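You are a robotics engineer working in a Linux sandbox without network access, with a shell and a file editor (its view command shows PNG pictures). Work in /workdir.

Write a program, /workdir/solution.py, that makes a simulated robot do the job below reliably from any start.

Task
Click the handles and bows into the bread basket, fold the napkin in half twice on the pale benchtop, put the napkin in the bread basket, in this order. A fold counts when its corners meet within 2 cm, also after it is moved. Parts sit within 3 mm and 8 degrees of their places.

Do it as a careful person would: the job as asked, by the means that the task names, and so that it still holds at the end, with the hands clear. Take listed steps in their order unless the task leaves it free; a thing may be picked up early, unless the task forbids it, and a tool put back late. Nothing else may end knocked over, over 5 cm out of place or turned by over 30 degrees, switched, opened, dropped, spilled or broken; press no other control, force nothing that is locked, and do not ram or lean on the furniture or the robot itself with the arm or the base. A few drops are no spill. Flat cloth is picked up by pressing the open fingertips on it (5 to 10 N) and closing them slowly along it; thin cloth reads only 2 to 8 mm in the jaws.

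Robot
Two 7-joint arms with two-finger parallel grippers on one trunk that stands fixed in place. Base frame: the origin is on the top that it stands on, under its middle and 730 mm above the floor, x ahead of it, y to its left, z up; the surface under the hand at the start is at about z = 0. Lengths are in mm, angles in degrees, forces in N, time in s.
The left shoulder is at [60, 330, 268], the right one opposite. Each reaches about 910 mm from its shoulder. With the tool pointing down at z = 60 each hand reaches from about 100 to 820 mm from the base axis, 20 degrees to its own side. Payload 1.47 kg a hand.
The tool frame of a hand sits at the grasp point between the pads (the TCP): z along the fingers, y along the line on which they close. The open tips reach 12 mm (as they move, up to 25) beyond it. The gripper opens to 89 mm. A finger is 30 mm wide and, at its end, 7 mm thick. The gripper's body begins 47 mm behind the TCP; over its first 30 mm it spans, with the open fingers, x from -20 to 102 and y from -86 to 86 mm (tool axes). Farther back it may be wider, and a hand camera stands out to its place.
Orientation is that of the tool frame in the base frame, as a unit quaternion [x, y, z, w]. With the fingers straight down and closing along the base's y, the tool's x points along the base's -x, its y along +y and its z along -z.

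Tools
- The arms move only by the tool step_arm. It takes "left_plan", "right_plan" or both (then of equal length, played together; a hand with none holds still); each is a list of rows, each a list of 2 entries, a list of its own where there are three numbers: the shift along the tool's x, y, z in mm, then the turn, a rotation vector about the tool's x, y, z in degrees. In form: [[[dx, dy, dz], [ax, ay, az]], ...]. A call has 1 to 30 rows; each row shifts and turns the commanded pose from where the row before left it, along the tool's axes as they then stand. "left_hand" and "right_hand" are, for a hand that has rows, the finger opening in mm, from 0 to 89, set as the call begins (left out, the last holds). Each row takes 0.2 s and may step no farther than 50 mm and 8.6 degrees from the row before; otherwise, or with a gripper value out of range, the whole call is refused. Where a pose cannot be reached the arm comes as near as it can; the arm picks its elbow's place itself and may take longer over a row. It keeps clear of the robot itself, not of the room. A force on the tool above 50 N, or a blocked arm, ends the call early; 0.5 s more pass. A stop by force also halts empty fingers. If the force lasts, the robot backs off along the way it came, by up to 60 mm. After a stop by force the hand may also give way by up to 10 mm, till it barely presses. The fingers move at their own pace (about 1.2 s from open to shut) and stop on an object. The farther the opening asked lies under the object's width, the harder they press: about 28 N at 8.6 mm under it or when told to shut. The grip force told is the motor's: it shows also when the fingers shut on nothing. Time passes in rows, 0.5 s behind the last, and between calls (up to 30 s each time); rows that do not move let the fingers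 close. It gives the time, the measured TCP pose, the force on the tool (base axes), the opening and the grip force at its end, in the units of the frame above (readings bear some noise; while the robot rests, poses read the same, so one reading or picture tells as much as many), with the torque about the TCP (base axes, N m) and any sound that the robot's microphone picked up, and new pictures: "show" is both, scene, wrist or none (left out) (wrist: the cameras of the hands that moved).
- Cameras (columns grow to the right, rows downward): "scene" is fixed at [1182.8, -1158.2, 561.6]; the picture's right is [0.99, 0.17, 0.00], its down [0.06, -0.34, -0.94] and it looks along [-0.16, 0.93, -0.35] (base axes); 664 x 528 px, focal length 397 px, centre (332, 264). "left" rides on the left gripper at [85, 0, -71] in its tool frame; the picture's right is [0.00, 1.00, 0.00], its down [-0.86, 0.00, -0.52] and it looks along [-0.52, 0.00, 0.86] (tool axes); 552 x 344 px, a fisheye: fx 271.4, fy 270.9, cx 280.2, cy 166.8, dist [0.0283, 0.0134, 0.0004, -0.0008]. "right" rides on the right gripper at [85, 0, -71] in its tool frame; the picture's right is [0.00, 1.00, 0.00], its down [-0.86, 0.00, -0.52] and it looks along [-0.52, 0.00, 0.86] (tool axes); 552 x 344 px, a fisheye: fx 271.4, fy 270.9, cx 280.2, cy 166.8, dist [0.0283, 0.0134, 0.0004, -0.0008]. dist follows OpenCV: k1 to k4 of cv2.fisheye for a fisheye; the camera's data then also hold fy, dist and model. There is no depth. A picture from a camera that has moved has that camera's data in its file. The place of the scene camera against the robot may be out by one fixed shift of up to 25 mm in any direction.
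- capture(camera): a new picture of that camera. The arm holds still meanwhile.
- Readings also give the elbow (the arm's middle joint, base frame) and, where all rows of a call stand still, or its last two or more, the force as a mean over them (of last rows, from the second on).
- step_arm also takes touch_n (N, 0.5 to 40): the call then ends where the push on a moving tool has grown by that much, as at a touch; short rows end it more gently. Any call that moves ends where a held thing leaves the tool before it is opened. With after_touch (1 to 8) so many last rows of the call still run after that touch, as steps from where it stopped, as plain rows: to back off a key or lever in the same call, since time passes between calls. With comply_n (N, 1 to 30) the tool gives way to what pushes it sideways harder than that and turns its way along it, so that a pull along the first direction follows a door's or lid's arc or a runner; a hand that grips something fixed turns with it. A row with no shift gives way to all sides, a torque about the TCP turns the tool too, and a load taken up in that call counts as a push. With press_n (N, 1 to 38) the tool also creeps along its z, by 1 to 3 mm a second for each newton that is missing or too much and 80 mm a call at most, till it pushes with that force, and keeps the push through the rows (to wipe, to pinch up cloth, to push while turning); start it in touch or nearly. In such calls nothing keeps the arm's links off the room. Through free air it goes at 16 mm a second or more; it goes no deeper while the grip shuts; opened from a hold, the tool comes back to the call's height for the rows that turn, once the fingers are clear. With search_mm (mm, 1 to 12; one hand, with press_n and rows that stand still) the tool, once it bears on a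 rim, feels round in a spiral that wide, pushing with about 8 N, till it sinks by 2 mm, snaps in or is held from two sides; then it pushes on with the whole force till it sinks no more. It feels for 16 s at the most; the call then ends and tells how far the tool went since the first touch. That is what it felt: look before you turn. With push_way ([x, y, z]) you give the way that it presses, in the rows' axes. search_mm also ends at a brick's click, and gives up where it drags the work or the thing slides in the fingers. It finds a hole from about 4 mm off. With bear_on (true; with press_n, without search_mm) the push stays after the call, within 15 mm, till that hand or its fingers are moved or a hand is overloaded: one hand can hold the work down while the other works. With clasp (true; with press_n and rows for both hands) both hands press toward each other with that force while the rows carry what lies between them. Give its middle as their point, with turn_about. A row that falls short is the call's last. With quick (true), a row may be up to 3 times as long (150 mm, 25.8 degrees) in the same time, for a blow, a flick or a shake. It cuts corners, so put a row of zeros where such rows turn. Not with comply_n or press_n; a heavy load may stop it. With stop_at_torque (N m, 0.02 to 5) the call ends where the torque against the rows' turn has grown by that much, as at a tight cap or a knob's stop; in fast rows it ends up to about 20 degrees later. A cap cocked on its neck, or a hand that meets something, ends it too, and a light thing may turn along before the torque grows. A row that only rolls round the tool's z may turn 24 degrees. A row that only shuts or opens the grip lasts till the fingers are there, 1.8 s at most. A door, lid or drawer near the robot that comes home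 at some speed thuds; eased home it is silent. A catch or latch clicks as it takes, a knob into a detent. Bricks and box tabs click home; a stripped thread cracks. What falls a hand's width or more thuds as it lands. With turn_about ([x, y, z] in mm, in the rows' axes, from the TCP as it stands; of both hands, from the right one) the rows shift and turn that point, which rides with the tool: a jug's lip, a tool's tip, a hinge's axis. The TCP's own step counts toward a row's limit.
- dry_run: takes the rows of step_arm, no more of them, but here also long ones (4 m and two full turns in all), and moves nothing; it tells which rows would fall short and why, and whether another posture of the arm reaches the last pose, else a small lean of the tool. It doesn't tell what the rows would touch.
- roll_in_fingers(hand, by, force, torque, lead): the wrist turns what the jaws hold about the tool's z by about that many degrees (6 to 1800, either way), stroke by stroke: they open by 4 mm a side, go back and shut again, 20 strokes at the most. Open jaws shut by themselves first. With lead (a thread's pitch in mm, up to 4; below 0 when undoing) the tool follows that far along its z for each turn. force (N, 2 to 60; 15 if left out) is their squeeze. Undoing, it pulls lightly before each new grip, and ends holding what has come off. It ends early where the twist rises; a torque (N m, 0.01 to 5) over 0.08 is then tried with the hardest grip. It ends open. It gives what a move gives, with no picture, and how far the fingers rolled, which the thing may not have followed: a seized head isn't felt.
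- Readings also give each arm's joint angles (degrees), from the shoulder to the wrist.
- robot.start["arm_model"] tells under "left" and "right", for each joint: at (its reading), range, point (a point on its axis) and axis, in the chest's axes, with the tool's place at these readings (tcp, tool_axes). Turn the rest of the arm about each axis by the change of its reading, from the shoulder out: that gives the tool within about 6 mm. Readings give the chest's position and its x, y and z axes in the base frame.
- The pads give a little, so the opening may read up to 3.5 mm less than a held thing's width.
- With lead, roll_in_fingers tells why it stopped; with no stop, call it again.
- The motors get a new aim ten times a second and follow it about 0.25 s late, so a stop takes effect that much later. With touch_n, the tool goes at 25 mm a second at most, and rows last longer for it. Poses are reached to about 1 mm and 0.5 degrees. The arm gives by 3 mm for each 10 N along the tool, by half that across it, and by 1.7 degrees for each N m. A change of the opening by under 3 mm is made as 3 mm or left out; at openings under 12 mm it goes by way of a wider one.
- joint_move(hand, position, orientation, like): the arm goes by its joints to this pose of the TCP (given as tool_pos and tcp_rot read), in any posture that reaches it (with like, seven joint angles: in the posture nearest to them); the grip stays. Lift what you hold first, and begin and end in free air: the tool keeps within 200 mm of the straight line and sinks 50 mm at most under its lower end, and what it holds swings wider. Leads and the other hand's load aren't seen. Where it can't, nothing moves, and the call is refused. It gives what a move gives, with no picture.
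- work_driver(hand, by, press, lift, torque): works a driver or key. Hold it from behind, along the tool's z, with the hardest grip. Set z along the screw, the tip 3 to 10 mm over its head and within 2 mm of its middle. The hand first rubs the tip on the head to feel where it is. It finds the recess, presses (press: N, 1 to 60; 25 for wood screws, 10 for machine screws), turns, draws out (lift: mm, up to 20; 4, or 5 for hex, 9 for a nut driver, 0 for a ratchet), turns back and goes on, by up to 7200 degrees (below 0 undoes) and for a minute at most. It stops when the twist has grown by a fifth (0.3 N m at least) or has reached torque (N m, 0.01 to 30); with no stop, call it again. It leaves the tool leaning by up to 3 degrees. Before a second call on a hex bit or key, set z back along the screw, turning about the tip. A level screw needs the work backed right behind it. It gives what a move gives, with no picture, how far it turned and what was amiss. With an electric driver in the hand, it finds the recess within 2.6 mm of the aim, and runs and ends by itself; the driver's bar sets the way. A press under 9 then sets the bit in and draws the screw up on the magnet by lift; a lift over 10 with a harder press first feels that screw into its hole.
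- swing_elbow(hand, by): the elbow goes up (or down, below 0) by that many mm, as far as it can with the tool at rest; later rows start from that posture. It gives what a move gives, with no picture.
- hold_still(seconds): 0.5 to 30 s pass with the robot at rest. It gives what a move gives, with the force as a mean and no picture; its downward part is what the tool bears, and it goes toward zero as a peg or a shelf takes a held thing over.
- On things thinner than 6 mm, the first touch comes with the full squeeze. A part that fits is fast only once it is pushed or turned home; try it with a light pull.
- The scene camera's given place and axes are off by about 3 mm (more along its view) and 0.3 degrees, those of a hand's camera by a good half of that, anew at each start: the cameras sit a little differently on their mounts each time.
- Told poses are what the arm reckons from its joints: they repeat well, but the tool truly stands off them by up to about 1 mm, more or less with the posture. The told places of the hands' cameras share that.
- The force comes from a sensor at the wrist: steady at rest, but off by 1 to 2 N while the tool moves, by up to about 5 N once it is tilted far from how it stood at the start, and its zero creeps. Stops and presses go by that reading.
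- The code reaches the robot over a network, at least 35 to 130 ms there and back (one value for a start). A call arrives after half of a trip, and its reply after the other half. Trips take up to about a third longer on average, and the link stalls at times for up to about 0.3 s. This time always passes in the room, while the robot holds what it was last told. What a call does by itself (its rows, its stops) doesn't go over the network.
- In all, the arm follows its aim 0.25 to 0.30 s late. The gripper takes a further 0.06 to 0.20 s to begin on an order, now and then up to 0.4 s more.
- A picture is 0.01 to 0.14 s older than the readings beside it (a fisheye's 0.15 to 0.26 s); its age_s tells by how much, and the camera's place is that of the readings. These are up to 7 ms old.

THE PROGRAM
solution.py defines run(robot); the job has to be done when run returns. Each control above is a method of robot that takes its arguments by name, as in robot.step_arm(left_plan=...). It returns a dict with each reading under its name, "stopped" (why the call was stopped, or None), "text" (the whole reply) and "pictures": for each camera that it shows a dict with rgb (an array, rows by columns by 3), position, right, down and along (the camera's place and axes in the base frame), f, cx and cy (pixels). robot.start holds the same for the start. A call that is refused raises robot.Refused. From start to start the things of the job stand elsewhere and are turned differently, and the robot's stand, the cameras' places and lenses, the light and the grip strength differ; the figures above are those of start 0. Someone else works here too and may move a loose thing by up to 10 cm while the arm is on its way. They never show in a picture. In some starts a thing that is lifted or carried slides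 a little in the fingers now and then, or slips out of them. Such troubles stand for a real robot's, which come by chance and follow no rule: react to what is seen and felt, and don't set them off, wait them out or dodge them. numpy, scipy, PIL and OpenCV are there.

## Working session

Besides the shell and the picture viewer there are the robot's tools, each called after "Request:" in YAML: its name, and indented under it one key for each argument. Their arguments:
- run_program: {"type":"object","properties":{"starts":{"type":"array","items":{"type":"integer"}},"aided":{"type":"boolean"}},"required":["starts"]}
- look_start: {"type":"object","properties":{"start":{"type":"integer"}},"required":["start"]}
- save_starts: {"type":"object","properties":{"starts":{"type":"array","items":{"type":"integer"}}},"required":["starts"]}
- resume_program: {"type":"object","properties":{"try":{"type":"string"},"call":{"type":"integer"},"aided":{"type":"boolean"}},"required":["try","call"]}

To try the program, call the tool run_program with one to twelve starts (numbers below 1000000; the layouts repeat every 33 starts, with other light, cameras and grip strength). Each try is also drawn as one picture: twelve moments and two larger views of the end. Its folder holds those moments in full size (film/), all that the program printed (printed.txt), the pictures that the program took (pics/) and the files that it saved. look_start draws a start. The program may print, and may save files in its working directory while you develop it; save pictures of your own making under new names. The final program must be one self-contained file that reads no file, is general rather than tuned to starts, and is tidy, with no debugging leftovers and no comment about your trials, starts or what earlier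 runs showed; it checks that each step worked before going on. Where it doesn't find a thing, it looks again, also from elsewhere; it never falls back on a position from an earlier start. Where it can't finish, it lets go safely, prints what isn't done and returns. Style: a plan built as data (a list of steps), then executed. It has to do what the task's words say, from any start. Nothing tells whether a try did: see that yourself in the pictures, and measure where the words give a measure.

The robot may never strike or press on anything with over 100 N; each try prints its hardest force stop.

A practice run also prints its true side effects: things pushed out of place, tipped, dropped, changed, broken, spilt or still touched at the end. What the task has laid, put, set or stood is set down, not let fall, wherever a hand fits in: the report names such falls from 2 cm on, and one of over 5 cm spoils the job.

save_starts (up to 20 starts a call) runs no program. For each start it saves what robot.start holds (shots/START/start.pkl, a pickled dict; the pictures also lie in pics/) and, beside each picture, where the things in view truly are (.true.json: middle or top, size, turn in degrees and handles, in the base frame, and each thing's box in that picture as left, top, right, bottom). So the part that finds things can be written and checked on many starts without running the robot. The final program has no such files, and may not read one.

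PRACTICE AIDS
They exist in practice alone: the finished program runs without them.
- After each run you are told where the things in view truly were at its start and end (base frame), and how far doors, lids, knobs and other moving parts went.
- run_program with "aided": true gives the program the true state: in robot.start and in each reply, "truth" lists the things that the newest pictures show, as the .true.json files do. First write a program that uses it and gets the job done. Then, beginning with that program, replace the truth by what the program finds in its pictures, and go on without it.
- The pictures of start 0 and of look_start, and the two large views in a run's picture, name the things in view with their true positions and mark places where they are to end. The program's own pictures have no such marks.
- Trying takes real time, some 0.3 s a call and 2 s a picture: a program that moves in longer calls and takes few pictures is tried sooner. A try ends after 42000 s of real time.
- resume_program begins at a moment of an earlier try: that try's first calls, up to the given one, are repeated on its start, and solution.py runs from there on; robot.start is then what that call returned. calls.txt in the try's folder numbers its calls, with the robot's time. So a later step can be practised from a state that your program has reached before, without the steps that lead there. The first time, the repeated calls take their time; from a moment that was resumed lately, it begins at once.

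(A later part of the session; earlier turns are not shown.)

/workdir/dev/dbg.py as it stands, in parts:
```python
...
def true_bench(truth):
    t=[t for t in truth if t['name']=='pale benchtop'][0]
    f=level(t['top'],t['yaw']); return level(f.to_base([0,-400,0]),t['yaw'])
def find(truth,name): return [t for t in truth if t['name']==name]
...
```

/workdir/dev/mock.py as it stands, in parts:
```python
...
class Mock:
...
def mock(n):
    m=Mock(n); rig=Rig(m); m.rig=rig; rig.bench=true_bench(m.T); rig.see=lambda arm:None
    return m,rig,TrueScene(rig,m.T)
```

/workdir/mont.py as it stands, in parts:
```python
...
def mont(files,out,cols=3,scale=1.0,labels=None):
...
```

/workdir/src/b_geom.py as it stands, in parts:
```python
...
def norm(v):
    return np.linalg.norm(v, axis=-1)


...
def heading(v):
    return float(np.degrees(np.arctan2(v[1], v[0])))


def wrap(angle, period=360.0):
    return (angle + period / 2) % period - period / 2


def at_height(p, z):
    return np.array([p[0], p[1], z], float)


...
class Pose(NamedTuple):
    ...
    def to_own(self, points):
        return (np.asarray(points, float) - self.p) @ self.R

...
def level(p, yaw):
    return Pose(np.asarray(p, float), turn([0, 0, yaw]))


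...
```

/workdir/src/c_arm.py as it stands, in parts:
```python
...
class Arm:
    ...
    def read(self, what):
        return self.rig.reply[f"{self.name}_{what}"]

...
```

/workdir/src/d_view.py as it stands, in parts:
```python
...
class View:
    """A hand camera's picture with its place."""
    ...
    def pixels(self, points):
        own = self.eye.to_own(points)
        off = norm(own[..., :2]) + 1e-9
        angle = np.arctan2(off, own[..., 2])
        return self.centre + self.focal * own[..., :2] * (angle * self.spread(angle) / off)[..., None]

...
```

```bash
cd /workdir; cat src/e_napsee.py; cat dev/off.py dev/mock.py; cat dev/i1.py; cat x2.sh
```

```text
# ---------------------------------------------------------------- seeing the napkin

NAPKIN = 306              # its side
CHECK = NAPKIN / 32       # the side of a square of its gingham


class Corner(NamedTuple):
    p: np.ndarray
    inward: float         # heading of the line that halves it
    parity: int           # neighbouring corners differ in it
    score: float


class Cloth:
    """The napkin's outline and corners, as some views show them."""

    def __init__(self, views, frame, size=(620, 620), cell=1.5):
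        self.plan = plan = Plan(frame.lifted_to(2), size, cell)
        rgb, self.seen = plan.draw(views)
        blue = blur(log_ratio(rgb, 2, 0), 0.7)
        dots = np.where(plan.grow(self.seen, -4), blur(blue, 2.5 / cell) - blur(blue, 7 / cell), 0)
        lit = rgb.sum(-1) > 0.22 * np.median(rgb.sum(-1)[self.seen])
        dots = lit & (dots > 0.07) & (blue > np.median(blue[self.seen]) + 0.05) & (log_ratio(rgb, 2, 1) > -0.05)
        dots &= ~plan.grow(log_ratio(rgb, 0, 1) > np.median(log_ratio(rgb, 0, 1)[self.seen]) + 0.3, 7)
        core = largest(plan.grow(plan.grow(plan.grow(dots, 14), -26), 12))
        if core.sum() * cell ** 2 < 6000:
            raise Setback("the napkin is not in view")
        ring = plan.grow(core, 45) & ~plan.grow(core, 20) & self.seen & lit
        bench, dark = np.median(blue[ring]), np.percentile(blue[core], 88)
        self.tone = np.where(self.seen & lit & plan.grow(core, 25), (blue - bench) / (dark - bench), 0).clip(0, 1.1)
        pale = np.percentile(self.tone[plan.grow(core, -5)], 12)
        mask = largest(plan.grow(plan.grow((self.tone > max(0.55 * pale, 0.07)) | core, -3), 3))
        self.mask = ndimage.binary_fill_holes(plan.grow(plan.grow(mask, 8), -8))
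        contour = max(cv2.findContours(self.mask.astype(np.uint8), cv2.RETR_EXTERNAL, cv2.CHAIN_APPROX_NONE)[0], key=len)
        self.outline = plan.place(contour[:, 0])
        self.area = self.mask.sum() * cell ** 2
        self.middle = plan.points[self.mask].mean(0)
        self.whole = self.seen[plan.grow(self.mask, 8)].all() and not self.mask[[0, -1]].any() and not self.mask[:, [0, -1]].any()

    def covers(self, points):
        column, row = np.moveaxis(self.plan.index(points), -1, 0)
        return ndimage.map_coordinates(self.mask, [row, column], order=0)

    def rectangle(self, yaw):
        """The pose and size of the tightest rectangle round the napkin, with its x axis near a heading."""
        def extent(angle):
            own = level([0, 0, 0], angle).to_own(self.outline)[:, :2]
            return np.percentile(own, 4, 0), np.percentile(own, 96, 0)

        angle = min(yaw + np.arange(-45, 45, 0.5), key=lambda angle: np.subtract(*extent(angle)).prod())
        low, high = extent(angle)
        return level(turn([0, 0, angle]) @ at_height((low + high) / 2, 0), angle), high - low

    def pinch_near(self, point):
        """A pinch near a point of the rim, with both fingertips on the cloth and its ridge along the weave."""
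        inner = self.plan.points[self.plan.grow(self.mask, -LIP + 3)]
        p = inner[apart(inner, point).argmin()]
        down, across = np.gradient(blur(self.tone, 1))
        near = apart(self.plan.points, p) < 22
        weave = np.degrees(np.angle(((across + 1j * down)[near] ** 4).sum())) / 4 + heading(self.plan.frame.R[:, 0])
        rim = heading(self.outline[apart(self.outline, p).argmin()] - p) + 90
        return Pinch(at_height(p, 0), rim + wrap(weave - rim, 90))

    def corners(self):
        """The places where the outline and the checks look like a corner of the napkin, best first."""
        plan, reach = self.plan, round(30 / self.plan.cell)
        image = (np.sqrt(self.tone) * 0.5 + self.mask * 0.25 + self.tone * 0.25).astype(np.float32)
        x, y = np.meshgrid(*[np.arange(-reach, reach + 1) * plan.cell] * 2)
        best, kind = np.zeros(image.shape, np.float32), np.zeros(image.shape + (2,), int)
        padded = np.pad(image, reach)
        for angle, phases in itertools.product(range(0, 360, 8), itertools.product((0, 1), (0, 1))):
            sides = [x * way(angle + a)[0] + y * way(angle + a)[1] for a in (-45, 45)]
            a, b = ((side // CHECK + phase + 1) % 2 for side, phase in zip(sides, phases))
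            model = blur((0.5 + 0.1 * (a + b) + 0.3 * a * b) * (sides[0] > 0) * (sides[1] > 0), 1.6 / plan.cell)
            weight = np.exp(-(np.hypot(sides[0] - 6, sides[1] - 6) / 21) ** 4).astype(np.float32)
            weight /= weight.sum()
            model = model - (model * weight).sum()
            if phases == (0, 0):
                mean = cv2.matchTemplate(padded, weight, cv2.TM_CCORR)
                spread = np.sqrt(np.maximum(cv2.matchTemplate(padded ** 2, weight, cv2.TM_CCORR) - mean ** 2, 0.01))
            match = cv2.matchTemplate(padded, model * weight, cv2.TM_CCORR) / spread / np.sqrt((model ** 2 * weight).sum())
            kind[match > best] = angle, sum(phases) % 2
            best = np.maximum(best, match)
        best[~plan.grow(plan.grow(self.seen, -10) & self.mask, 8)] = 0
        peaks = np.argwhere((best == ndimage.maximum_filter(best, 2 * reach + 1)) & (best > 0.7))
        found = [Corner(plan.points[r, c], heading(plan.frame.R[:, 0]) + kind[r, c, 0], kind[r, c, 1], best[r, c]) for r, c in peaks]
        return sorted(found, key=lambda corner: -corner.score)


def meeting(eyes, points):
    """The point nearest to the lines from some eyes through some points, and how far it misses them."""
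    across = [np.eye(3) - np.outer(ray, ray) for ray in unit(np.array(points) - eyes)]
    p = np.linalg.solve(sum(across), sum(A @ eye for A, eye in zip(across, eyes)))
    return p, max(norm(A @ (p - eye)) for A, eye in zip(across, eyes))


def cloth_height(views, p):
    """How high the cloth lies at a place: there its checks agree best between the views."""
    patch = Plan(level(at_height(p, 0), 0), (28, 28), 1).points

    def agreement(z):
        images = [log_ratio(view.sample(patch + z * UP), 2, 0).ravel() for view in views
                  if view.sample(patch + z * UP, view.free).min() > 0.9]
        matches = [unit(a - a.mean()) @ unit(b - b.mean()) for a, b in itertools.combinations(images, 2)]
        return np.mean(matches or [-1])

    return max(range(-4, 40), key=agreement)


def agreeing(views, frame, size=(620, 620)):
    """The corners that two or more views show at the same place; the cleanest and flattest first."""
    sightings, found = [], []
    for view in views:
        with contextlib.suppress(Setback):
            sightings += [(corner, view.eye.p) for corner in Cloth([view], frame, size).corners()]
    for first, _ in sorted(sightings, key=lambda sighting: -sighting[0].score):
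        same = [(corner, eye) for corner, eye in sightings if corner.parity == first.parity
                and abs(wrap(corner.inward - first.inward)) < 20 and apart(corner.p, first.p) < 18]
        if len(same) > 1 and all(apart(first.p, corner.p) > 25 for corner in found):
            corners, eyes = zip(*same)
            p, miss = meeting(np.array(eyes), [corner.p for corner in corners])
            inward = first.inward + np.mean([wrap(corner.inward - first.inward) for corner in corners])
            score = np.mean([corner.score for corner in corners]) - 0.004 * max(0, p[2] - 5)
            if miss < 4 and score > 0.9:
                bulk = cloth_height(views, p + 40 * way(inward))
                found.append(Corner(at_height(p, 0), inward, first.parity, score - 0.003 * max(0, bulk - 9)))
    return sorted(found, key=lambda corner: -corner.score)


import pickle,glob,sys,os
exec(''.join(open(f'/workdir/src/{f}').read() for f in sorted(os.listdir('/workdir/src')) if f[0]<'y' and f.endswith('.py')))
sys.path.insert(0,'/workdir'); from mont import mont
np.set_printoptions(precision=1,suppress=True,linewidth=170)
def pairs_of(run):
    L=[l for l in pickle.load(open(run+'/log.pkl','rb')) if l['tag']=='v']
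    return list(zip(L[::3],L[1::3],L[2::3]))
def truec(l):
    t=[x for x in l['truth'] if x['name']=='napkin']
    return np.array(t[0]['own_corners']) if t else None
def ortho(ls,size=(440,440),cell=1.35,at=(0,190)):
    B=Pose(*ls[0]['bench']); P=Plan(B.carrying(level([*at,2],180)),size,cell)
    im=P.draw([View(l['pic'],l.get('o',89)) for l in ls])[0].astype(np.uint8)[::-1,::-1][::-1,:,::-1][:,:].copy()
    im=P.draw([View(l['pic'],l.get('o',89)) for l in ls])[0].astype(np.uint8)[...,::-1].copy()
    c=truec(ls[-1])
    if c is not None:
        for i,k in enumerate(P.index(c).astype(int)): cv2.circle(im,tuple(k),5,[(0,0,255),(0,200,0),(255,0,255),(0,255,255)][i],1)
    return im[:,::-1].copy()
exec(open('/workdir/dev/off.py').read()); exec(open('/workdir/dev/dbg.py').read()); exec(open('/workdir/dev/ts.py').read())
import json,copy
class Mock:
    class Refused(Exception): pass
    def __init__(self,n):
        self.start=pickle.load(open(f'/workdir/shots/{n}/start.pkl','rb'))
        self.T=[];
        for f in sorted(glob.glob(f'/workdir/shots/{n}/**/*.true.json',recursive=True)):
            for t in json.load(open(f))['things']:
                if not any(t['name']==o['name'] and t.get('centre',t.get('top'))==o.get('centre',o.get('top')) for o in self.T): self.T.append(t)
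        self.s={k:v for k,v in self.start.items() if k!='pictures'}; self.rig=None; self.grip=2.0; self.calls=0
    def setq(self,arm,q):
        P=arm.chain(q)[0]; self.s[arm.name+'_joint angles']=np.degrees(q).tolist()
    def setp(self,arm,P):
        self.s[arm.name+'_tool_pos']=P.p.tolist(); self.s[arm.name+'_tcp_rot']=Rotation.from_matrix(P.R).as_quat().tolist()
    def out(self): self.s['stopped']=None; self.s['text']=''; self.calls+=1; return dict(self.s)
    def step_arm(self,**a):
        if a.get('touch_n') and 'left_plan' in a and 'right_plan' in a:
            n=max(0,int((283-apart(*[x.pose.p for x in self.rig.arms]))/10)); a={**a,'left_plan':a['left_plan'][:min(n,2)],'right_plan':a['right_plan'][:min(n,2)]}
        for arm in self.rig.arms:
            P=arm.pose; q=arm.joints
            for sh,sp in a.get(arm.name+'_plan',[]):
                P=Pose(P.to_base(sh),P.R@turn(sp)); q2=arm.solve(P,q)
                if q2 is None: print('   MOCK unreachable',arm.name,self.rig.bench.to_own(P.p).round())
                else: q=q2
            self.setp(arm,P); self.setq(arm,q)
            if arm.name+'_hand' in a: self.s[arm.name+'_opening']=max(a[arm.name+'_hand'],self.grip)
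        self.s['t']+=0.5+0.2*max(len(a.get(n+'_plan',[])) for n in('left','right'))
        return self.out()
    def joint_move(self,hand,position,orientation,like):
        arm=[a for a in self.rig.arms if a.name==hand][0]
        self.setp(arm,Pose(np.array(position),Rotation.from_quat(orientation).as_matrix())); self.setq(arm,np.radians(like)); self.s['t']+=2.5; return self.out()
    def dry_run(self,**a): return {'text':''}
    def hold_still(self,**a): return self.out()
def mock(n):
    m=Mock(n); rig=Rig(m); m.rig=rig; rig.bench=true_bench(m.T); rig.see=lambda arm:None
    return m,rig,TrueScene(rig,m.T)
def cq(rig,tag,arm):
    r=rig.robot.capture(camera=arm.name); t=find(r['truth'],'napkin')
    if not t: t=find(rig.robot.capture(camera='scene')['truth'],'napkin')
    c=rig.bench.to_own(np.array(t[0]['own_corners'])); d=norm(c[:,None]-c)
    print(f'  {tag:8s}',str(c.round().astype(int).tolist()).replace(' ',''),'max %.0f'%d.max(),arm.opening, rig.bench.to_own(arm.pose.p).round())
    cv2.imwrite(f'z_{len(SHOTS):02d}{tag}.png',r['pictures'][arm.name]['rgb'][...,::-1]); SHOTS.append(tag)
    return c
SHOTS=[]
def fold2(robot,W,F,steps=1,pre=(),dv=0,du=0,full=True,bench=(520,230,90)):
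    rig,scene=rescene(robot,bench=bench); N=NapkinWork(scene); B=rig.bench
    c=rig.bench.to_own(np.array(find(robot.capture(camera='scene')['truth'],'napkin')[0]['own_corners'])); mid=B.to_base([c[:,0].mean()+du,c[:,1].mean()+76+dv,0]); a=c[np.argsort(c[:,0])]; yaw=scene.yaw+heading(a[2:].mean(0)-a[:2].mean(0))
    def pinch(arm,pose,width):
        rig.reach(arm, pose.shifted(40 * UP), opening=pre[0][0] if pre else width)
        for k,(a,b) in enumerate(pre):
            rig.glide(arm, pose.shifted(-8 * UP), stride=5, touch_n=4); rig.wait(arm, 3, press_n=F); rig.wait(arm, 2, opening=b, press_n=F)
            rig.glide(arm, arm.pose.shifted(9 * UP)); rig.wait(arm,1,opening=pre[k+1][0] if k+1<len(pre) else width); cq(rig,'pre',arm)
        rig.glide(arm, pose.shifted(-8 * UP), stride=5, touch_n=4)
        rig.wait(arm, 3, press_n=F)
        for o in np.linspace(width,0,steps+1)[1:]: rig.wait(arm, 2, opening=o if o>12 else 0, press_n=F)
        rig.glide(arm, arm.pose.shifted(8 * UP)); cq(rig,'pinched',arm)
    N.pinch=pinch
    def route(arm, pinch, pose):
        for facing, (cost, aside) in itertools.product((0, 180), enumerate((30, -20, 80))):
            yield cost / 2, [pose.lifted_to(FOLDING[0][1])] + N.track(arm, facing, aside, FOLDING)
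    arm,on=N.take_single([(0,Pinch(mid,yaw+90,W))],route)
    N.carry({arm:on[:1]},stride=15); cq(rig,'lifted',arm)
    if not full: return
    N.carry({arm:on[1:4]},stride=15); rig.wait(arm,3); cq(rig,'edge',arm)
    N.carry({arm:on[4:]},stride=15); cq(rig,'laid',arm)
    N.let_go([arm]); cq(rig,'free',arm)
    return rig,N,arm
#!/bin/bash
cd /workdir; printf '@guarded\ndef run(robot): %s\n' "$1" > dev/i2.py; ./mk.sh dev/dbg.py dev/ts.py dev/i1.py dev/i3.py dev/i2.py; date +%T
```

```bash
cd /workdir; ls runs | tr '\n' ' ' | cut -c1-3000
```

```text
002_start1 004_start0 005_start0 006_start0 007_start0 008_start0 009_start0 010_start0 011_start0 012_start1 012_start13 012_start14 012_start19 012_start21 012_start4 013_start14 013_start17 013_start18 013_start2 013_start20 013_start22 013_start26 013_start29 013_start3 013_start5 013_start6 013_start7 014_start2 014_start26 014_start3 014_start6 015_start0 015_start14 015_start17 015_start20 016_start0 016_start14 016_start17 016_start18 016_start20 016_start4 017_start14 017_start17 017_start2 017_start20 017_start26 017_start3 018_start2 019_start14 019_start17 019_start18 019_start20 019_start26 019_start3 019_start6 019_start9 020_start0 020_start14 020_start20 020_start4 021_start2 022_start2 023_start2 024_start2 025_start2 026_start2 027_start2 028_start2 029_start2 030_start2 031_start2 032_start2 033_start13 033_start14 033_start17 033_start2 033_start20 033_start4 034_start13 034_start14 034_start17 034_start2 035_start13 035_start14 035_start17 035_start2 035_start20 035_start4 036_start17 036_start2 036_start20 036_start4 037_start14 037_start17 037_start2 037_start20 038_start2 039_start20 040_start20 041_start13 041_start14 041_start17 041_start18 041_start2 041_start20 041_start4 041_start7 042_start13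 043_start13 044_start13 045_start13 046_start13 047_start13 048_start13 049_start13 050_start13 051_start13 052_start13 053_start13 054_start13 055_start13 056_start13 057_start13 057_start14 057_start17 057_start18 057_start2 057_start20 057_start4 058_start17 059_start17 060_start17 061_start17 062_start17 063_start17 064_start17 065_start17 066_start17 067_start17 068_start17 069_start17 070_start17 071_start17 072_start17 073_start17 074_start17 075_start17 076_start17 077_start17 078_start17 079_start17 080_start17 081_start17 082_start17 
```

```bash
cd /workdir; cat > /tmp/a.py <<'E'
exec(open('/workdir/dev/mock.py').read())
for n in range(33):
    m=Mock(n); B=true_bench(m.T)
    s=[]
    for t in m.T:
        if t['name'] in('twine bow',):
            s.append({k:v for k,v in t.items() if k not in('box','name')})
    if n<2:
        for t in m.T: print({k:v for k,v in t.items() if k!='box'})
E
python3 /tmp/a.py | cut -c1-420
```

```text
{'name': 'rope handle', 'centre': [727.0, -399.0, 44.0], 'size': [14.0, 94.0, 65.0], 'yaw': 127.0, 'tilt': 0, 'foot_top_z': [11.0, 76.0]}
{'name': 'rope handle', 'centre': [697.0, -359.0, 44.0], 'size': [14.0, 94.0, 65.0], 'yaw': 127.0, 'tilt': 0, 'foot_top_z': [11.0, 76.0]}
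{'name': 'twine bow', 'centre': [600.0, -175.0, 10.0], 'size': [47.0, 21.0, 27.0], 'yaw': -1.0, 'tilt': 52, 'foot_top_z': [-13.0, 33.0]}
{'name': 'twine bow', 'centre': [540.0, -291.0, 14.0], 'size': [47.0, 21.0, 27.0], 'yaw': -55.0, 'tilt': 180, 'foot_top_z': [0.0, 27.0]}
{'name': 'twine bow', 'centre': [633.0, -356.0, 19.0], 'size': [47.0, 21.0, 27.0], 'yaw': -54.0, 'tilt': 90, 'foot_top_z': [8.0, 29.0]}
{'name': 'napkin', 'centre': [361.0, -149.0, 13.0], 'corners': [[473.0, -71.0, 7.0], [192.0, -148.0, 1.0], [242.0, -231.0, 7.0], [512.0, -134.0, 2.0]], 'top_z': 44.0, 'own_corners': [[512.0, -134.0, 2.0], [431.0, -145.0, 1.0], [192.0, -148.0, 1.0], [344.0, -217.0, 1.0]], 'lies_open': 0.29}
{'name': 'pale benchtop', 'top': [276.0, -247.0, 0.0], 'size': [1230.0, 800.0], 'yaw': 135.0}
{'name': 'bread basket', 'top': [187.0, 103.0, 5.0], 'size': [220.0, 220.0], 'yaw': 135.0}
{'name': 'handle board', 'centre': [661.0, -311.0, 11.0], 'size': [260.0, 120.0, 22.0], 'yaw': 127.0, 'tilt': 0, 'foot_top_z': [0.0, 22.0]}
{'name': 'wound flower pot', 'centre': [283.0, -657.0, 38.0], 'size': [108.0, 105.0, 75.0], 'yaw': 135.0, 'tilt': 0, 'foot_top_z': [0.0, 75.0]}
{'name': 'bread basket', 'centre': [187.0, 103.0, 23.0], 'size': [250.0, 250.0, 46.0], 'yaw': 135.0, 'tilt': 0, 'foot_top_z': [0.0, 46.0]}
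{'name': 'rope handle', 'centre': [719.0, -404.0, 44.0], 'size': [14.0, 94.0, 65.0], 'yaw': 119.0, 'tilt': 0, 'foot_top_z': [11.0, 76.0]}
{'name': 'rope handle', 'centre': [695.0, -361.0, 44.0], 'size': [14.0, 94.0, 65.0], 'yaw': 119.0, 'tilt': 0, 'foot_top_z': [11.0, 76.0]}
{'name': 'twine bow', 'centre': [545.0, -286.0, 14.0], 'size': [47.0, 21.0, 27.0], 'yaw': 119.0, 'tilt': 180, 'foot_top_z': [0.0, 27.0]}
{'name': 'twine bow', 'centre': [703.0, -241.0, 11.0], 'size': [47.0, 21.0, 27.0], 'yaw': 103.0, 'tilt': 91, 'foot_top_z': [0.0, 22.0]}
{'name': 'twine bow', 'centre': [639.0, -184.0, 19.0], 'size': [47.0, 21.0, 27.0], 'yaw': -156.0, 'tilt': 90, 'foot_top_z': [8.0, 29.0]}
{'name': 'napkin', 'centre': [316.0, -242.0, 14.0], 'corners': [[412.0, -141.0, 15.0], [161.0, -260.0, 2.0], [219.0, -354.0, 6.0], [454.0, -189.0, 1.0]], 'top_z': 44.0, 'own_corners': [[454.0, -189.0, 1.0], [399.0, -233.0, 1.0], [161.0, -260.0, 2.0], [320.0, -299.0, 1.0]], 'lies_open': 0.25}
{'name': 'pale benchtop', 'top': [276.0, -247.0, 0.0], 'size': [1230.0, 800.0], 'yaw': 135.0}
{'name': 'bread basket', 'top': [187.0, 103.0, 5.0], 'size': [220.0, 220.0], 'yaw': 135.0}
{'name': 'bread basket', 'centre': [187.0, 103.0, 23.0], 'size': [250.0, 250.0, 46.0], 'yaw': 135.0, 'tilt': 0, 'foot_top_z': [0.0, 46.0]}
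{'name': 'handle board', 'centre': [665.0, -308.0, 11.0], 'size': [260.0, 120.0, 22.0], 'yaw': 119.0, 'tilt': 0, 'foot_top_z': [0.0, 22.0]}
{'name': 'wound flower pot', 'centre': [283.0, -657.0, 38.0], 'size': [108.0, 105.0, 75.0], 'yaw': 135.0, 'tilt': 0, 'foot_top_z': [0.0, 75.0]}
```

```bash
cd /workdir; cat > /tmp/a.py <<'E'
exec(open('/workdir/dev/mock.py').read())
for n in range(33):
    m=Mock(n); B=true_bench(m.T)
    b=find(m.T,'handle board')[0]; Bd=level(at_height(b['centre'],0),b['yaw'])
    s=f"{n:2d} bd{B.to_own(Bd.p)[:2].round().astype(int).tolist()} {wrap(b['yaw']-heading(B.R[:,0])):.0f} |"
    for t in find(m.T,'twine bow'):
        s+=f" {Bd.to_own(t['centre']).round().astype(int).tolist()} y{wrap(t['yaw']-b['yaw']):.0f} t{t['tilt']};"
    s+=' H'+str([ (Bd.to_own(t['centre']).round().astype(int).tolist()[0],t['tilt']) for t in find(m.T,'rope handle')])
    print(s.replace(', ',','))
E
python3 /tmp/a.py; python3 - <<'E'
import pickle,glob
for r in sorted(glob.glob('/workdir/runs/01[23]_*')):
    try: L=pickle.load(open(r+'/log.pkl','rb'))
    except Exception as e: print(r,e); continue
    print(r[-14:],[l['tag'] for l in L], list(L[0].keys()))
E
```

```text
 0 bd[-317,173] -8 | [145,-33,10] y-128 t52; [89,85,14] y178 t180; [-19,49,19] y179 t90; H[(-110,0),(-60,0)]
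 1 bd[-318,168] -16 | [77,94,14] y0 t180; [40,-66,11] y-16 t91; [121,-37,19] y85 t90; H[(-110,0),(-61,0)]
 2 bd[-302,150] -9 | [122,63,19] y-55 t90; [51,-34,25] y0 t0; [135,-25,11] y65 t91; H[(-110,0),(-59,0)]
 3 bd[-321,160] -3 | [145,-21,14] y83 t180; [-20,58,19] y46 t90; [110,73,10] y16 t52; H[(-110,0),(-60,0)]
 4 bd[-337,162] 1 | [96,67,17] y-136 t103; [39,-66,19] y166 t90; [134,-39,19] y-138 t90; H[(-110,0),(-60,0)]
 5 bd[-289,142] 13 | [5,35,25] y0 t0; [31,-64,12] y-19 t96; [98,80,14] y146 t180; H[(-110,0),(-60,0)]
 6 bd[-288,178] -4 | [-27,47,19] y-86 t90; [71,-63,19] y-171 t90; [151,3,9] y-138 t54; H[(-110,0),(-60,0)]
 7 bd[-301,176] -3 | [-11,61,19] y13 t90; [119,-50,19] y-15 t90; [15,-75,10] y177 t53; H[(-110,0),(-59,0)]
 8 bd[-309,160] 5 | [4,35,25] y0 t0; [95,-82,14] y-14 t180; [63,84,14] y167 t180; H[(-110,0),(-60,0)]
 9 bd[-322,150] -2 | [141,-20,10] y-33 t50; [-31,-42,19] y118 t90; [34,71,11] y0 t91; H[(-110,0),(-59,0)]
10 bd[-285,160] -9 | [87,84,14] y174 t180; [24,80,14] y147 t180; [-11,-29,24] y-87 t1; H[(-111,0),(-60,0)]
11 bd[-341,164] 10 | [20,81,14] y150 t180; [121,-20,19] y111 t90; [14,-84,14] y0 t180; H[(-111,0),(-60,0)]
12 bd[-302,167] 8 | [-16,59,19] y46 t90; [-10,-70,11] y-2 t91; [152,-8,14] y91 t180; H[(-110,0),(-60,0)]
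uns/012_start1 ['board', 'board', 'bow', 'bow', 'bow', 'bow', 'bow', 'bow', 'basket'] ['tag', 'hand', 'pic', 'truth', 'pose']
ns/012_start13 ['napkin', 'board', 'board', 'bow', 'bow', 'bow', 'bow', 'bow', 'bow', 'basket'] ['tag', 'hand', 'pic', 'truth', 'pose']
ns/012_start14 ['board', 'board', 'bow', 'bow', 'bow', 'bow', 'bow', 'bow', 'basket'] ['tag', 'hand', 'pic', 'truth', 'pose']
ns/012_start19 ['napkin', 'board', 'board', 'bow', 'bow', 'bow', 'bow', 'bow', 'bow'] ['tag', 'hand', 'pic', 'truth', 'pose']
ns/012_start21 ['napkin', 'board', 'board', 'bow', 'bow', 'bow', 'bow', 'bow', 'bow', 'basket'] ['tag', 'hand', 'pic', 'truth', 'pose']
uns/012_start4 ['board', 'board', 'bow', 'bow', 'bow', 'bow', 'bow', 'bow', 'basket'] ['tag', 'hand', 'pic', 'truth', 'pose']
ns/013_start14 ['board', 'board', 'bow', 'bow', 'bow'] ['tag', 'hand', 'pic', 'truth', 'pose']
ns/013_start17 ['napkin', 'board', 'board', 'bow', 'bow', 'bow', 'bow', 'bow', 'bow', 'basket'] ['tag', 'hand', 'pic', 'truth', 'pose']
ns/013_start18 ['napkin', 'board', 'board', 'bow', 'bow', 'bow', 'bow'] ['tag', 'hand', 'pic', 'truth', 'pose']
uns/013_start2 ['napkin', 'board', 'board', 'bow', 'bow', 'bow', 'bow', 'bow', 'bow', 'basket'] ['tag', 'hand', 'pic', 'truth', 'pose']
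ns/013_start20 ['napkin', 'board', 'board', 'bow', 'bow', 'bow', 'bow', 'bow', 'bow', 'basket'] ['tag', 'hand', 'pic', 'truth', 'pose']
ns/013_start22 ['napkin', 'board', 'board', 'bow', 'bow', 'bow', 'bow', 'bow', 'bow', 'basket'] ['tag', 'hand', 'pic', 'truth', 'pose']
ns/013_start26 ['napkin', 'board', 'board', 'bow', 'bow', 'bow', 'bow', 'bow', 'bow', 'basket'] ['tag', 'hand', 'pic', 'truth', 'pose']
ns/013_start29 ['napkin', 'board', 'board', 'bow', 'bow', 'bow', 'bow', 'bow', 'bow', 'basket'] ['tag', 'hand', 'pic', 'truth', 'pose']
uns/013_start3 ['napkin', 'board', 'board', 'bow', 'bow', 'bow', 'bow', 'bow', 'bow', 'basket'] ['tag', 'hand', 'pic', 'truth', 'pose']
uns/013_start5 ['napkin', 'board', 'board', 'bow', 'bow', 'bow', 'bow', 'bow', 'bow', 'basket'] ['tag', 'hand', 'pic', 'truth', 'pose']
uns/013_start6 ['napkin', 'board', 'board', 'bow', 'bow', 'bow', 'bow', 'bow', 'bow', 'basket'] ['tag', 'hand', 'pic', 'truth', 'pose']
uns/013_start7 ['napkin', 'board', 'board', 'bow', 'bow', 'bow', 'bow', 'bow', 'bow', 'basket'] ['tag', 'hand', 'pic', 'truth', 'pose']Traceback (most recent call last):
  File "/tmp/a.py", line 4, in <module>
    b=find(m.T,'handle board')[0]; Bd=level(at_height(b['centre'],0),b['yaw'])
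      ~~~~~~~~~~~~~~~~~~~~~~~~^^^
IndexError: list index out of range
```

```bash
cd /workdir; cat > /tmp/a.py <<'E'
exec(open('/workdir/dev/mock.py').read())
for n in range(13,33):
    m=Mock(n); B=true_bench(m.T)
    if not find(m.T,'handle board'): print(n,'no board'); continue
    b=find(m.T,'handle board')[0]; Bd=level(at_height(b['centre'],0),b['yaw'])
    s=f"{n:2d} bd{B.to_own(Bd.p)[:2].round().astype(int).tolist()} {wrap(b['yaw']-heading(B.R[:,0])):.0f} |"
    for t in find(m.T,'twine bow'):
        s+=f" {Bd.to_own(t['centre']).round().astype(int).tolist()} y{wrap(t['yaw']-b['yaw']):.0f} t{t['tilt']};"
    print(s.replace(', ',','))
E
python3 /tmp/a.py; cat mont.py; python3 - <<'E'
import pickle,cv2,numpy as np
ims=[]
for r,i in (('013_start2',1),('013_start3',1),('013_start17',1),('013_start5',2),('013_start2',9),('013_start20',9)):
    L=pickle.load(open(f'/workdir/runs/{r}/log.pkl','rb')); ims.append(L[i]['pic']['rgb'][...,::-1]); print(r,L[i]['tag'],np.round(L[i]['pic']['position']),np.round(L[i]['pic']['along'],2))
cv2.imwrite('/tmp/m.png',np.vstack([np.hstack(ims[i:i+3]) for i in (0,3)]))
E
```

```text
13 no board
14 bd[-338,151] 13 | [11,80,14] y166 t180; [143,39,10] y-141 t50; [120,-35,19] y66 t90;
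15 bd[-334,146] -4 | [34,78,9] y-27 t55; [79,62,19] y-1 t90; [147,-40,14] y74 t180;
16 bd[-310,165] 0 | [140,72,11] y-71 t90; [12,-80,14] y-15 t180; [117,-73,14] y0 t180;
17 bd[-322,138] 9 | [113,60,19] y77 t90; [50,-35,25] y0 t0; [120,-55,19] y81 t90;
18 bd[-327,187] -2 | [-29,6,19] y-81 t90; [128,-41,19] y-71 t90; [133,28,19] y-46 t90;
19 bd[-302,175] -12 | [79,62,14] y-170 t105; [-34,-24,19] y69 t90; [58,-65,16] y-33 t98;
20 bd[-319,142] -4 | [133,-28,16] y114 t98; [51,-36,25] y0 t0; [140,42,10] y-150 t49;
21 no board
22 bd[-324,119] -1 | [-13,54,19] y-69 t90; [48,79,9] y-22 t56; [130,-67,11] y6 t91;
23 bd[-310,184] -27 | [-18,-48,19] y-15 t90; [126,-37,19] y-107 t90; [119,75,14] y171 t180;
24 bd[-327,179] -13 | [10,81,9] y48 t54; [54,-50,25] y-59 t1; [136,-44,19] y-65 t90;
25 bd[-319,166] 2 | [133,5,19] y-123 t90; [78,-67,19] y177 t90; [76,77,9] y20 t55;
26 bd[-313,160] 2 | [139,21,16] y0 t90; [-22,-16,19] y-86 t90; [135,-78,14] y48 t180;
27 bd[-327,176] -9 | [5,36,25] y0 t0; [25,-79,9] y-149 t56; [95,36,25] y0 t0;
28 bd[-293,183] -10 | [107,56,19] y89 t90; [125,-63,19] y-162 t90; [1,-74,10] y169 t52;
29 bd[-327,146] 8 | [124,45,19] y-60 t90; [53,-74,11] y170 t90; [142,-22,14] y-156 t76;
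30 bd[-335,149] -2 | [48,67,19] y-17 t90; [-2,-94,14] y0 t180; [121,-38,19] y104 t90;
31 bd[-308,169] 5 | [-22,-17,19] y-128 t90; [118,-75,14] y-7 t180; [95,36,25] y0 t0;
32 bd[-308,138] -1 | [62,72,11] y1 t91; [-30,-35,19] y76 t90; [136,-32,17] y158 t97;
import sys,cv2,numpy as np
def mont(files,out,cols=3,scale=1.0,labels=None):
    ims=[cv2.imread(f) if isinstance(f,str) else f for f in files]
    ims=[cv2.resize(i,None,fx=scale,fy=scale,interpolation=cv2.INTER_CUBIC if scale>1 else cv2.INTER_AREA) if scale!=1 else i.copy() for i in ims]
    h=max(i.shape[0] for i in ims); w=max(i.shape[1] for i in ims)
    rows=(len(ims)+cols-1)//cols
    M=np.zeros((rows*h,cols*w,3),np.uint8)
    for k,i in enumerate(ims):
        if i.ndim==2: i=cv2.cvtColor(i,cv2.COLOR_GRAY2BGR)
        l=labels[k] if labels else (files[k][-28:] if isinstance(files[k],str) else str(k))
        cv2.putText(i,l,(4,14),0,0.45,(0,255,255),1)
        M[k//cols*h:k//cols*h+i.shape[0],k%cols*w:k%cols*w+i.shape[1]]=i
    cv2.imwrite(out,M)
if __name__=='__main__':
    mont(sys.argv[4:],sys.argv[1],int(sys.argv[2]),float(sys.argv[3]))
013_start2 board [ 666. -284.  340.] [-0. -0. -1.]
013_start3 board [ 673. -303.  340.] [ 0.   -0.01 -1.  ]
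013_start17 board [381. -91. 340.] [ 0. -0. -1.]
013_start5 board [ 762. -268.  282.] [-0.34 -0.   -0.94]
013_start2 basket [175. 103. 373.] [ 0.04 -0.   -1.  ]
013_start20 basket [312. 251. 372.] [-0.02 -0.03 -1.  ]
```

View /tmp/m.png

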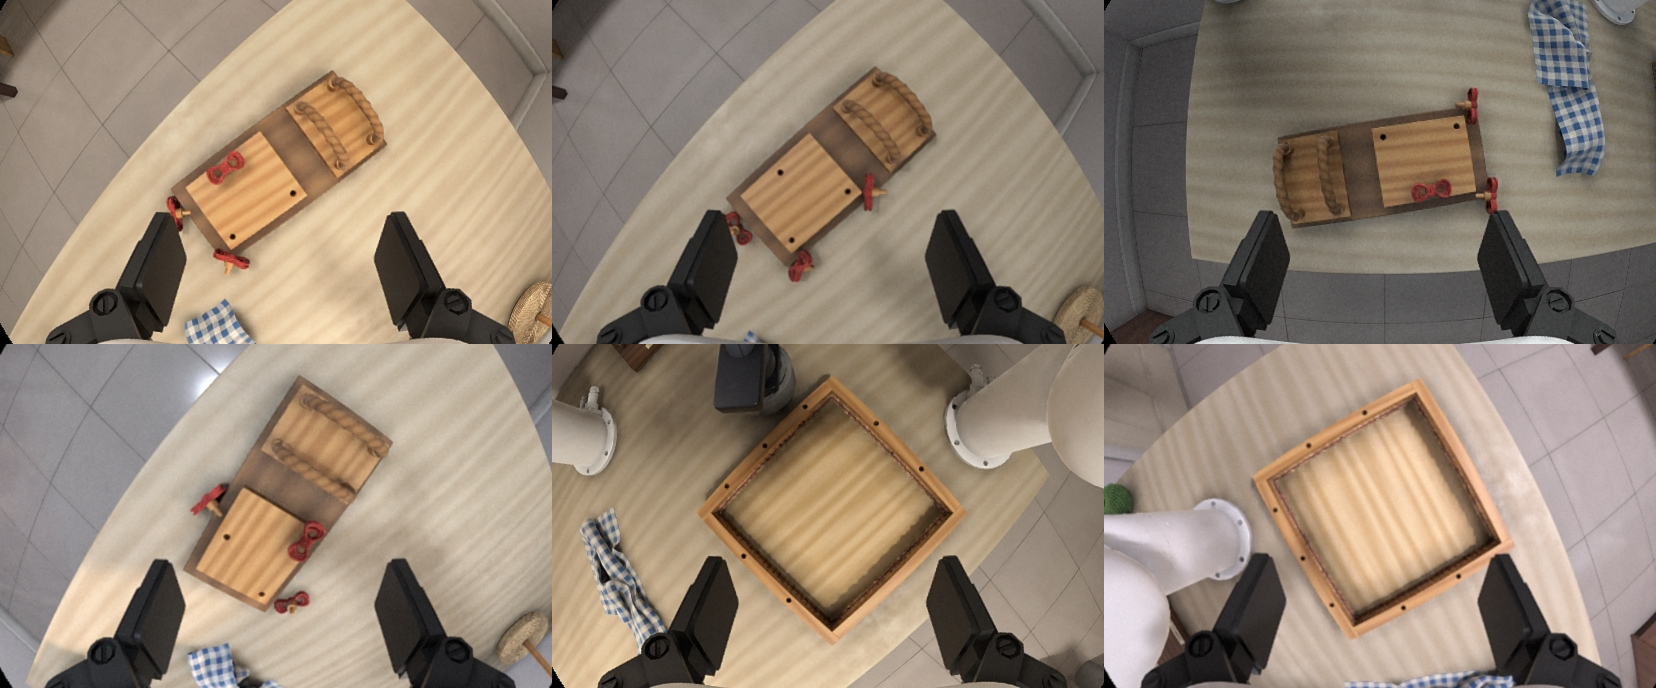

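```bash
cd /workdir; cat > /tmp/a.py <<'E'
exec(open('/workdir/dev/mock.py').read())
ims=[];labs=[]
for r in ('013_start2','013_start3','013_start5','013_start17'):
    L=pickle.load(open(f'/workdir/runs/{r}/log.pkl','rb'))
    for l in L:
        if l['tag']!='bow': continue
        v=View(l['pic'],89); bows=find(l['truth'],'twine bow')
        b=min(bows,key=lambda t:norm(v.pixels(np.array(t['centre']))-v.centre))
        c=v.pixels(np.array(b['centre'],float)).astype(int); im=cv2.getRectSubPix(l['pic']['rgb'],(120,100),(float(c[0]),float(c[1])))
        ims.append(im[...,::-1].copy()); labs.append(f"t{b['tilt']} d{norm(v.eye.p-b['centre']):.0f} z{b['centre'][2]}")
print(b)
mont(ims,'/tmp/m.png',6,2.6,labs)
E
python3 /tmp/a.py
```

```text
{'name': 'twine bow', 'centre': [418.0, 35.0, 19.0], 'size': [47.0, 21.0, 27.0], 'yaw': 180.0, 'tilt': 90, 'foot_top_z': [8.0, 29.0]}
```

View /tmp/m.png

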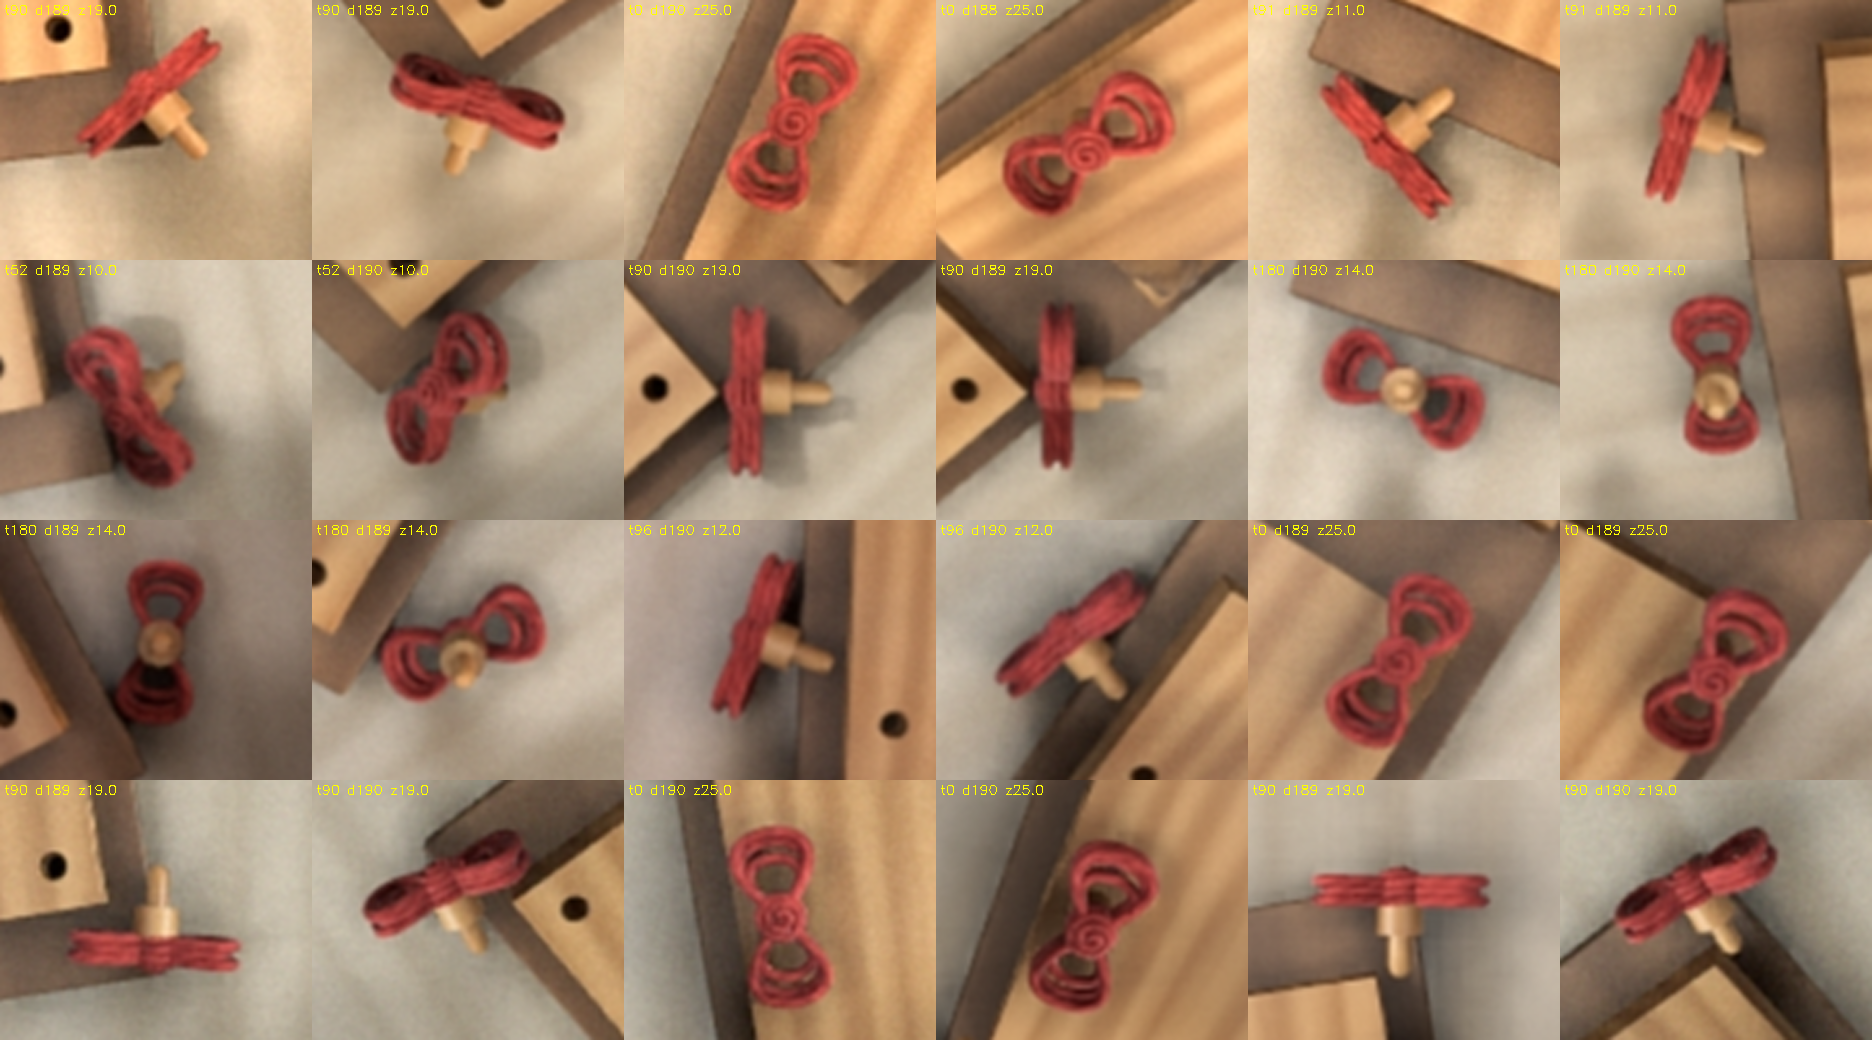

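```bash
cd /workdir; cat > /tmp/a.py <<'E'
exec(open('/workdir/dev/mock.py').read())
ims=[];labs=[]
for n in (0,13,21,4,14,17,18,20):
    m=Mock(n)
    P=m.start['pictures']
    a=cv2.resize(P['scene']['rgb'],(433,344),interpolation=cv2.INTER_AREA)
    ims.append(np.hstack([a,P['left']['rgb'],P['right']['rgb']])[...,::-1].copy()); labs.append(str(n))
mont(ims,'/tmp/m.png',2,0.64,labs)
E
python3 /tmp/a.py
```

```text
(no output)
```

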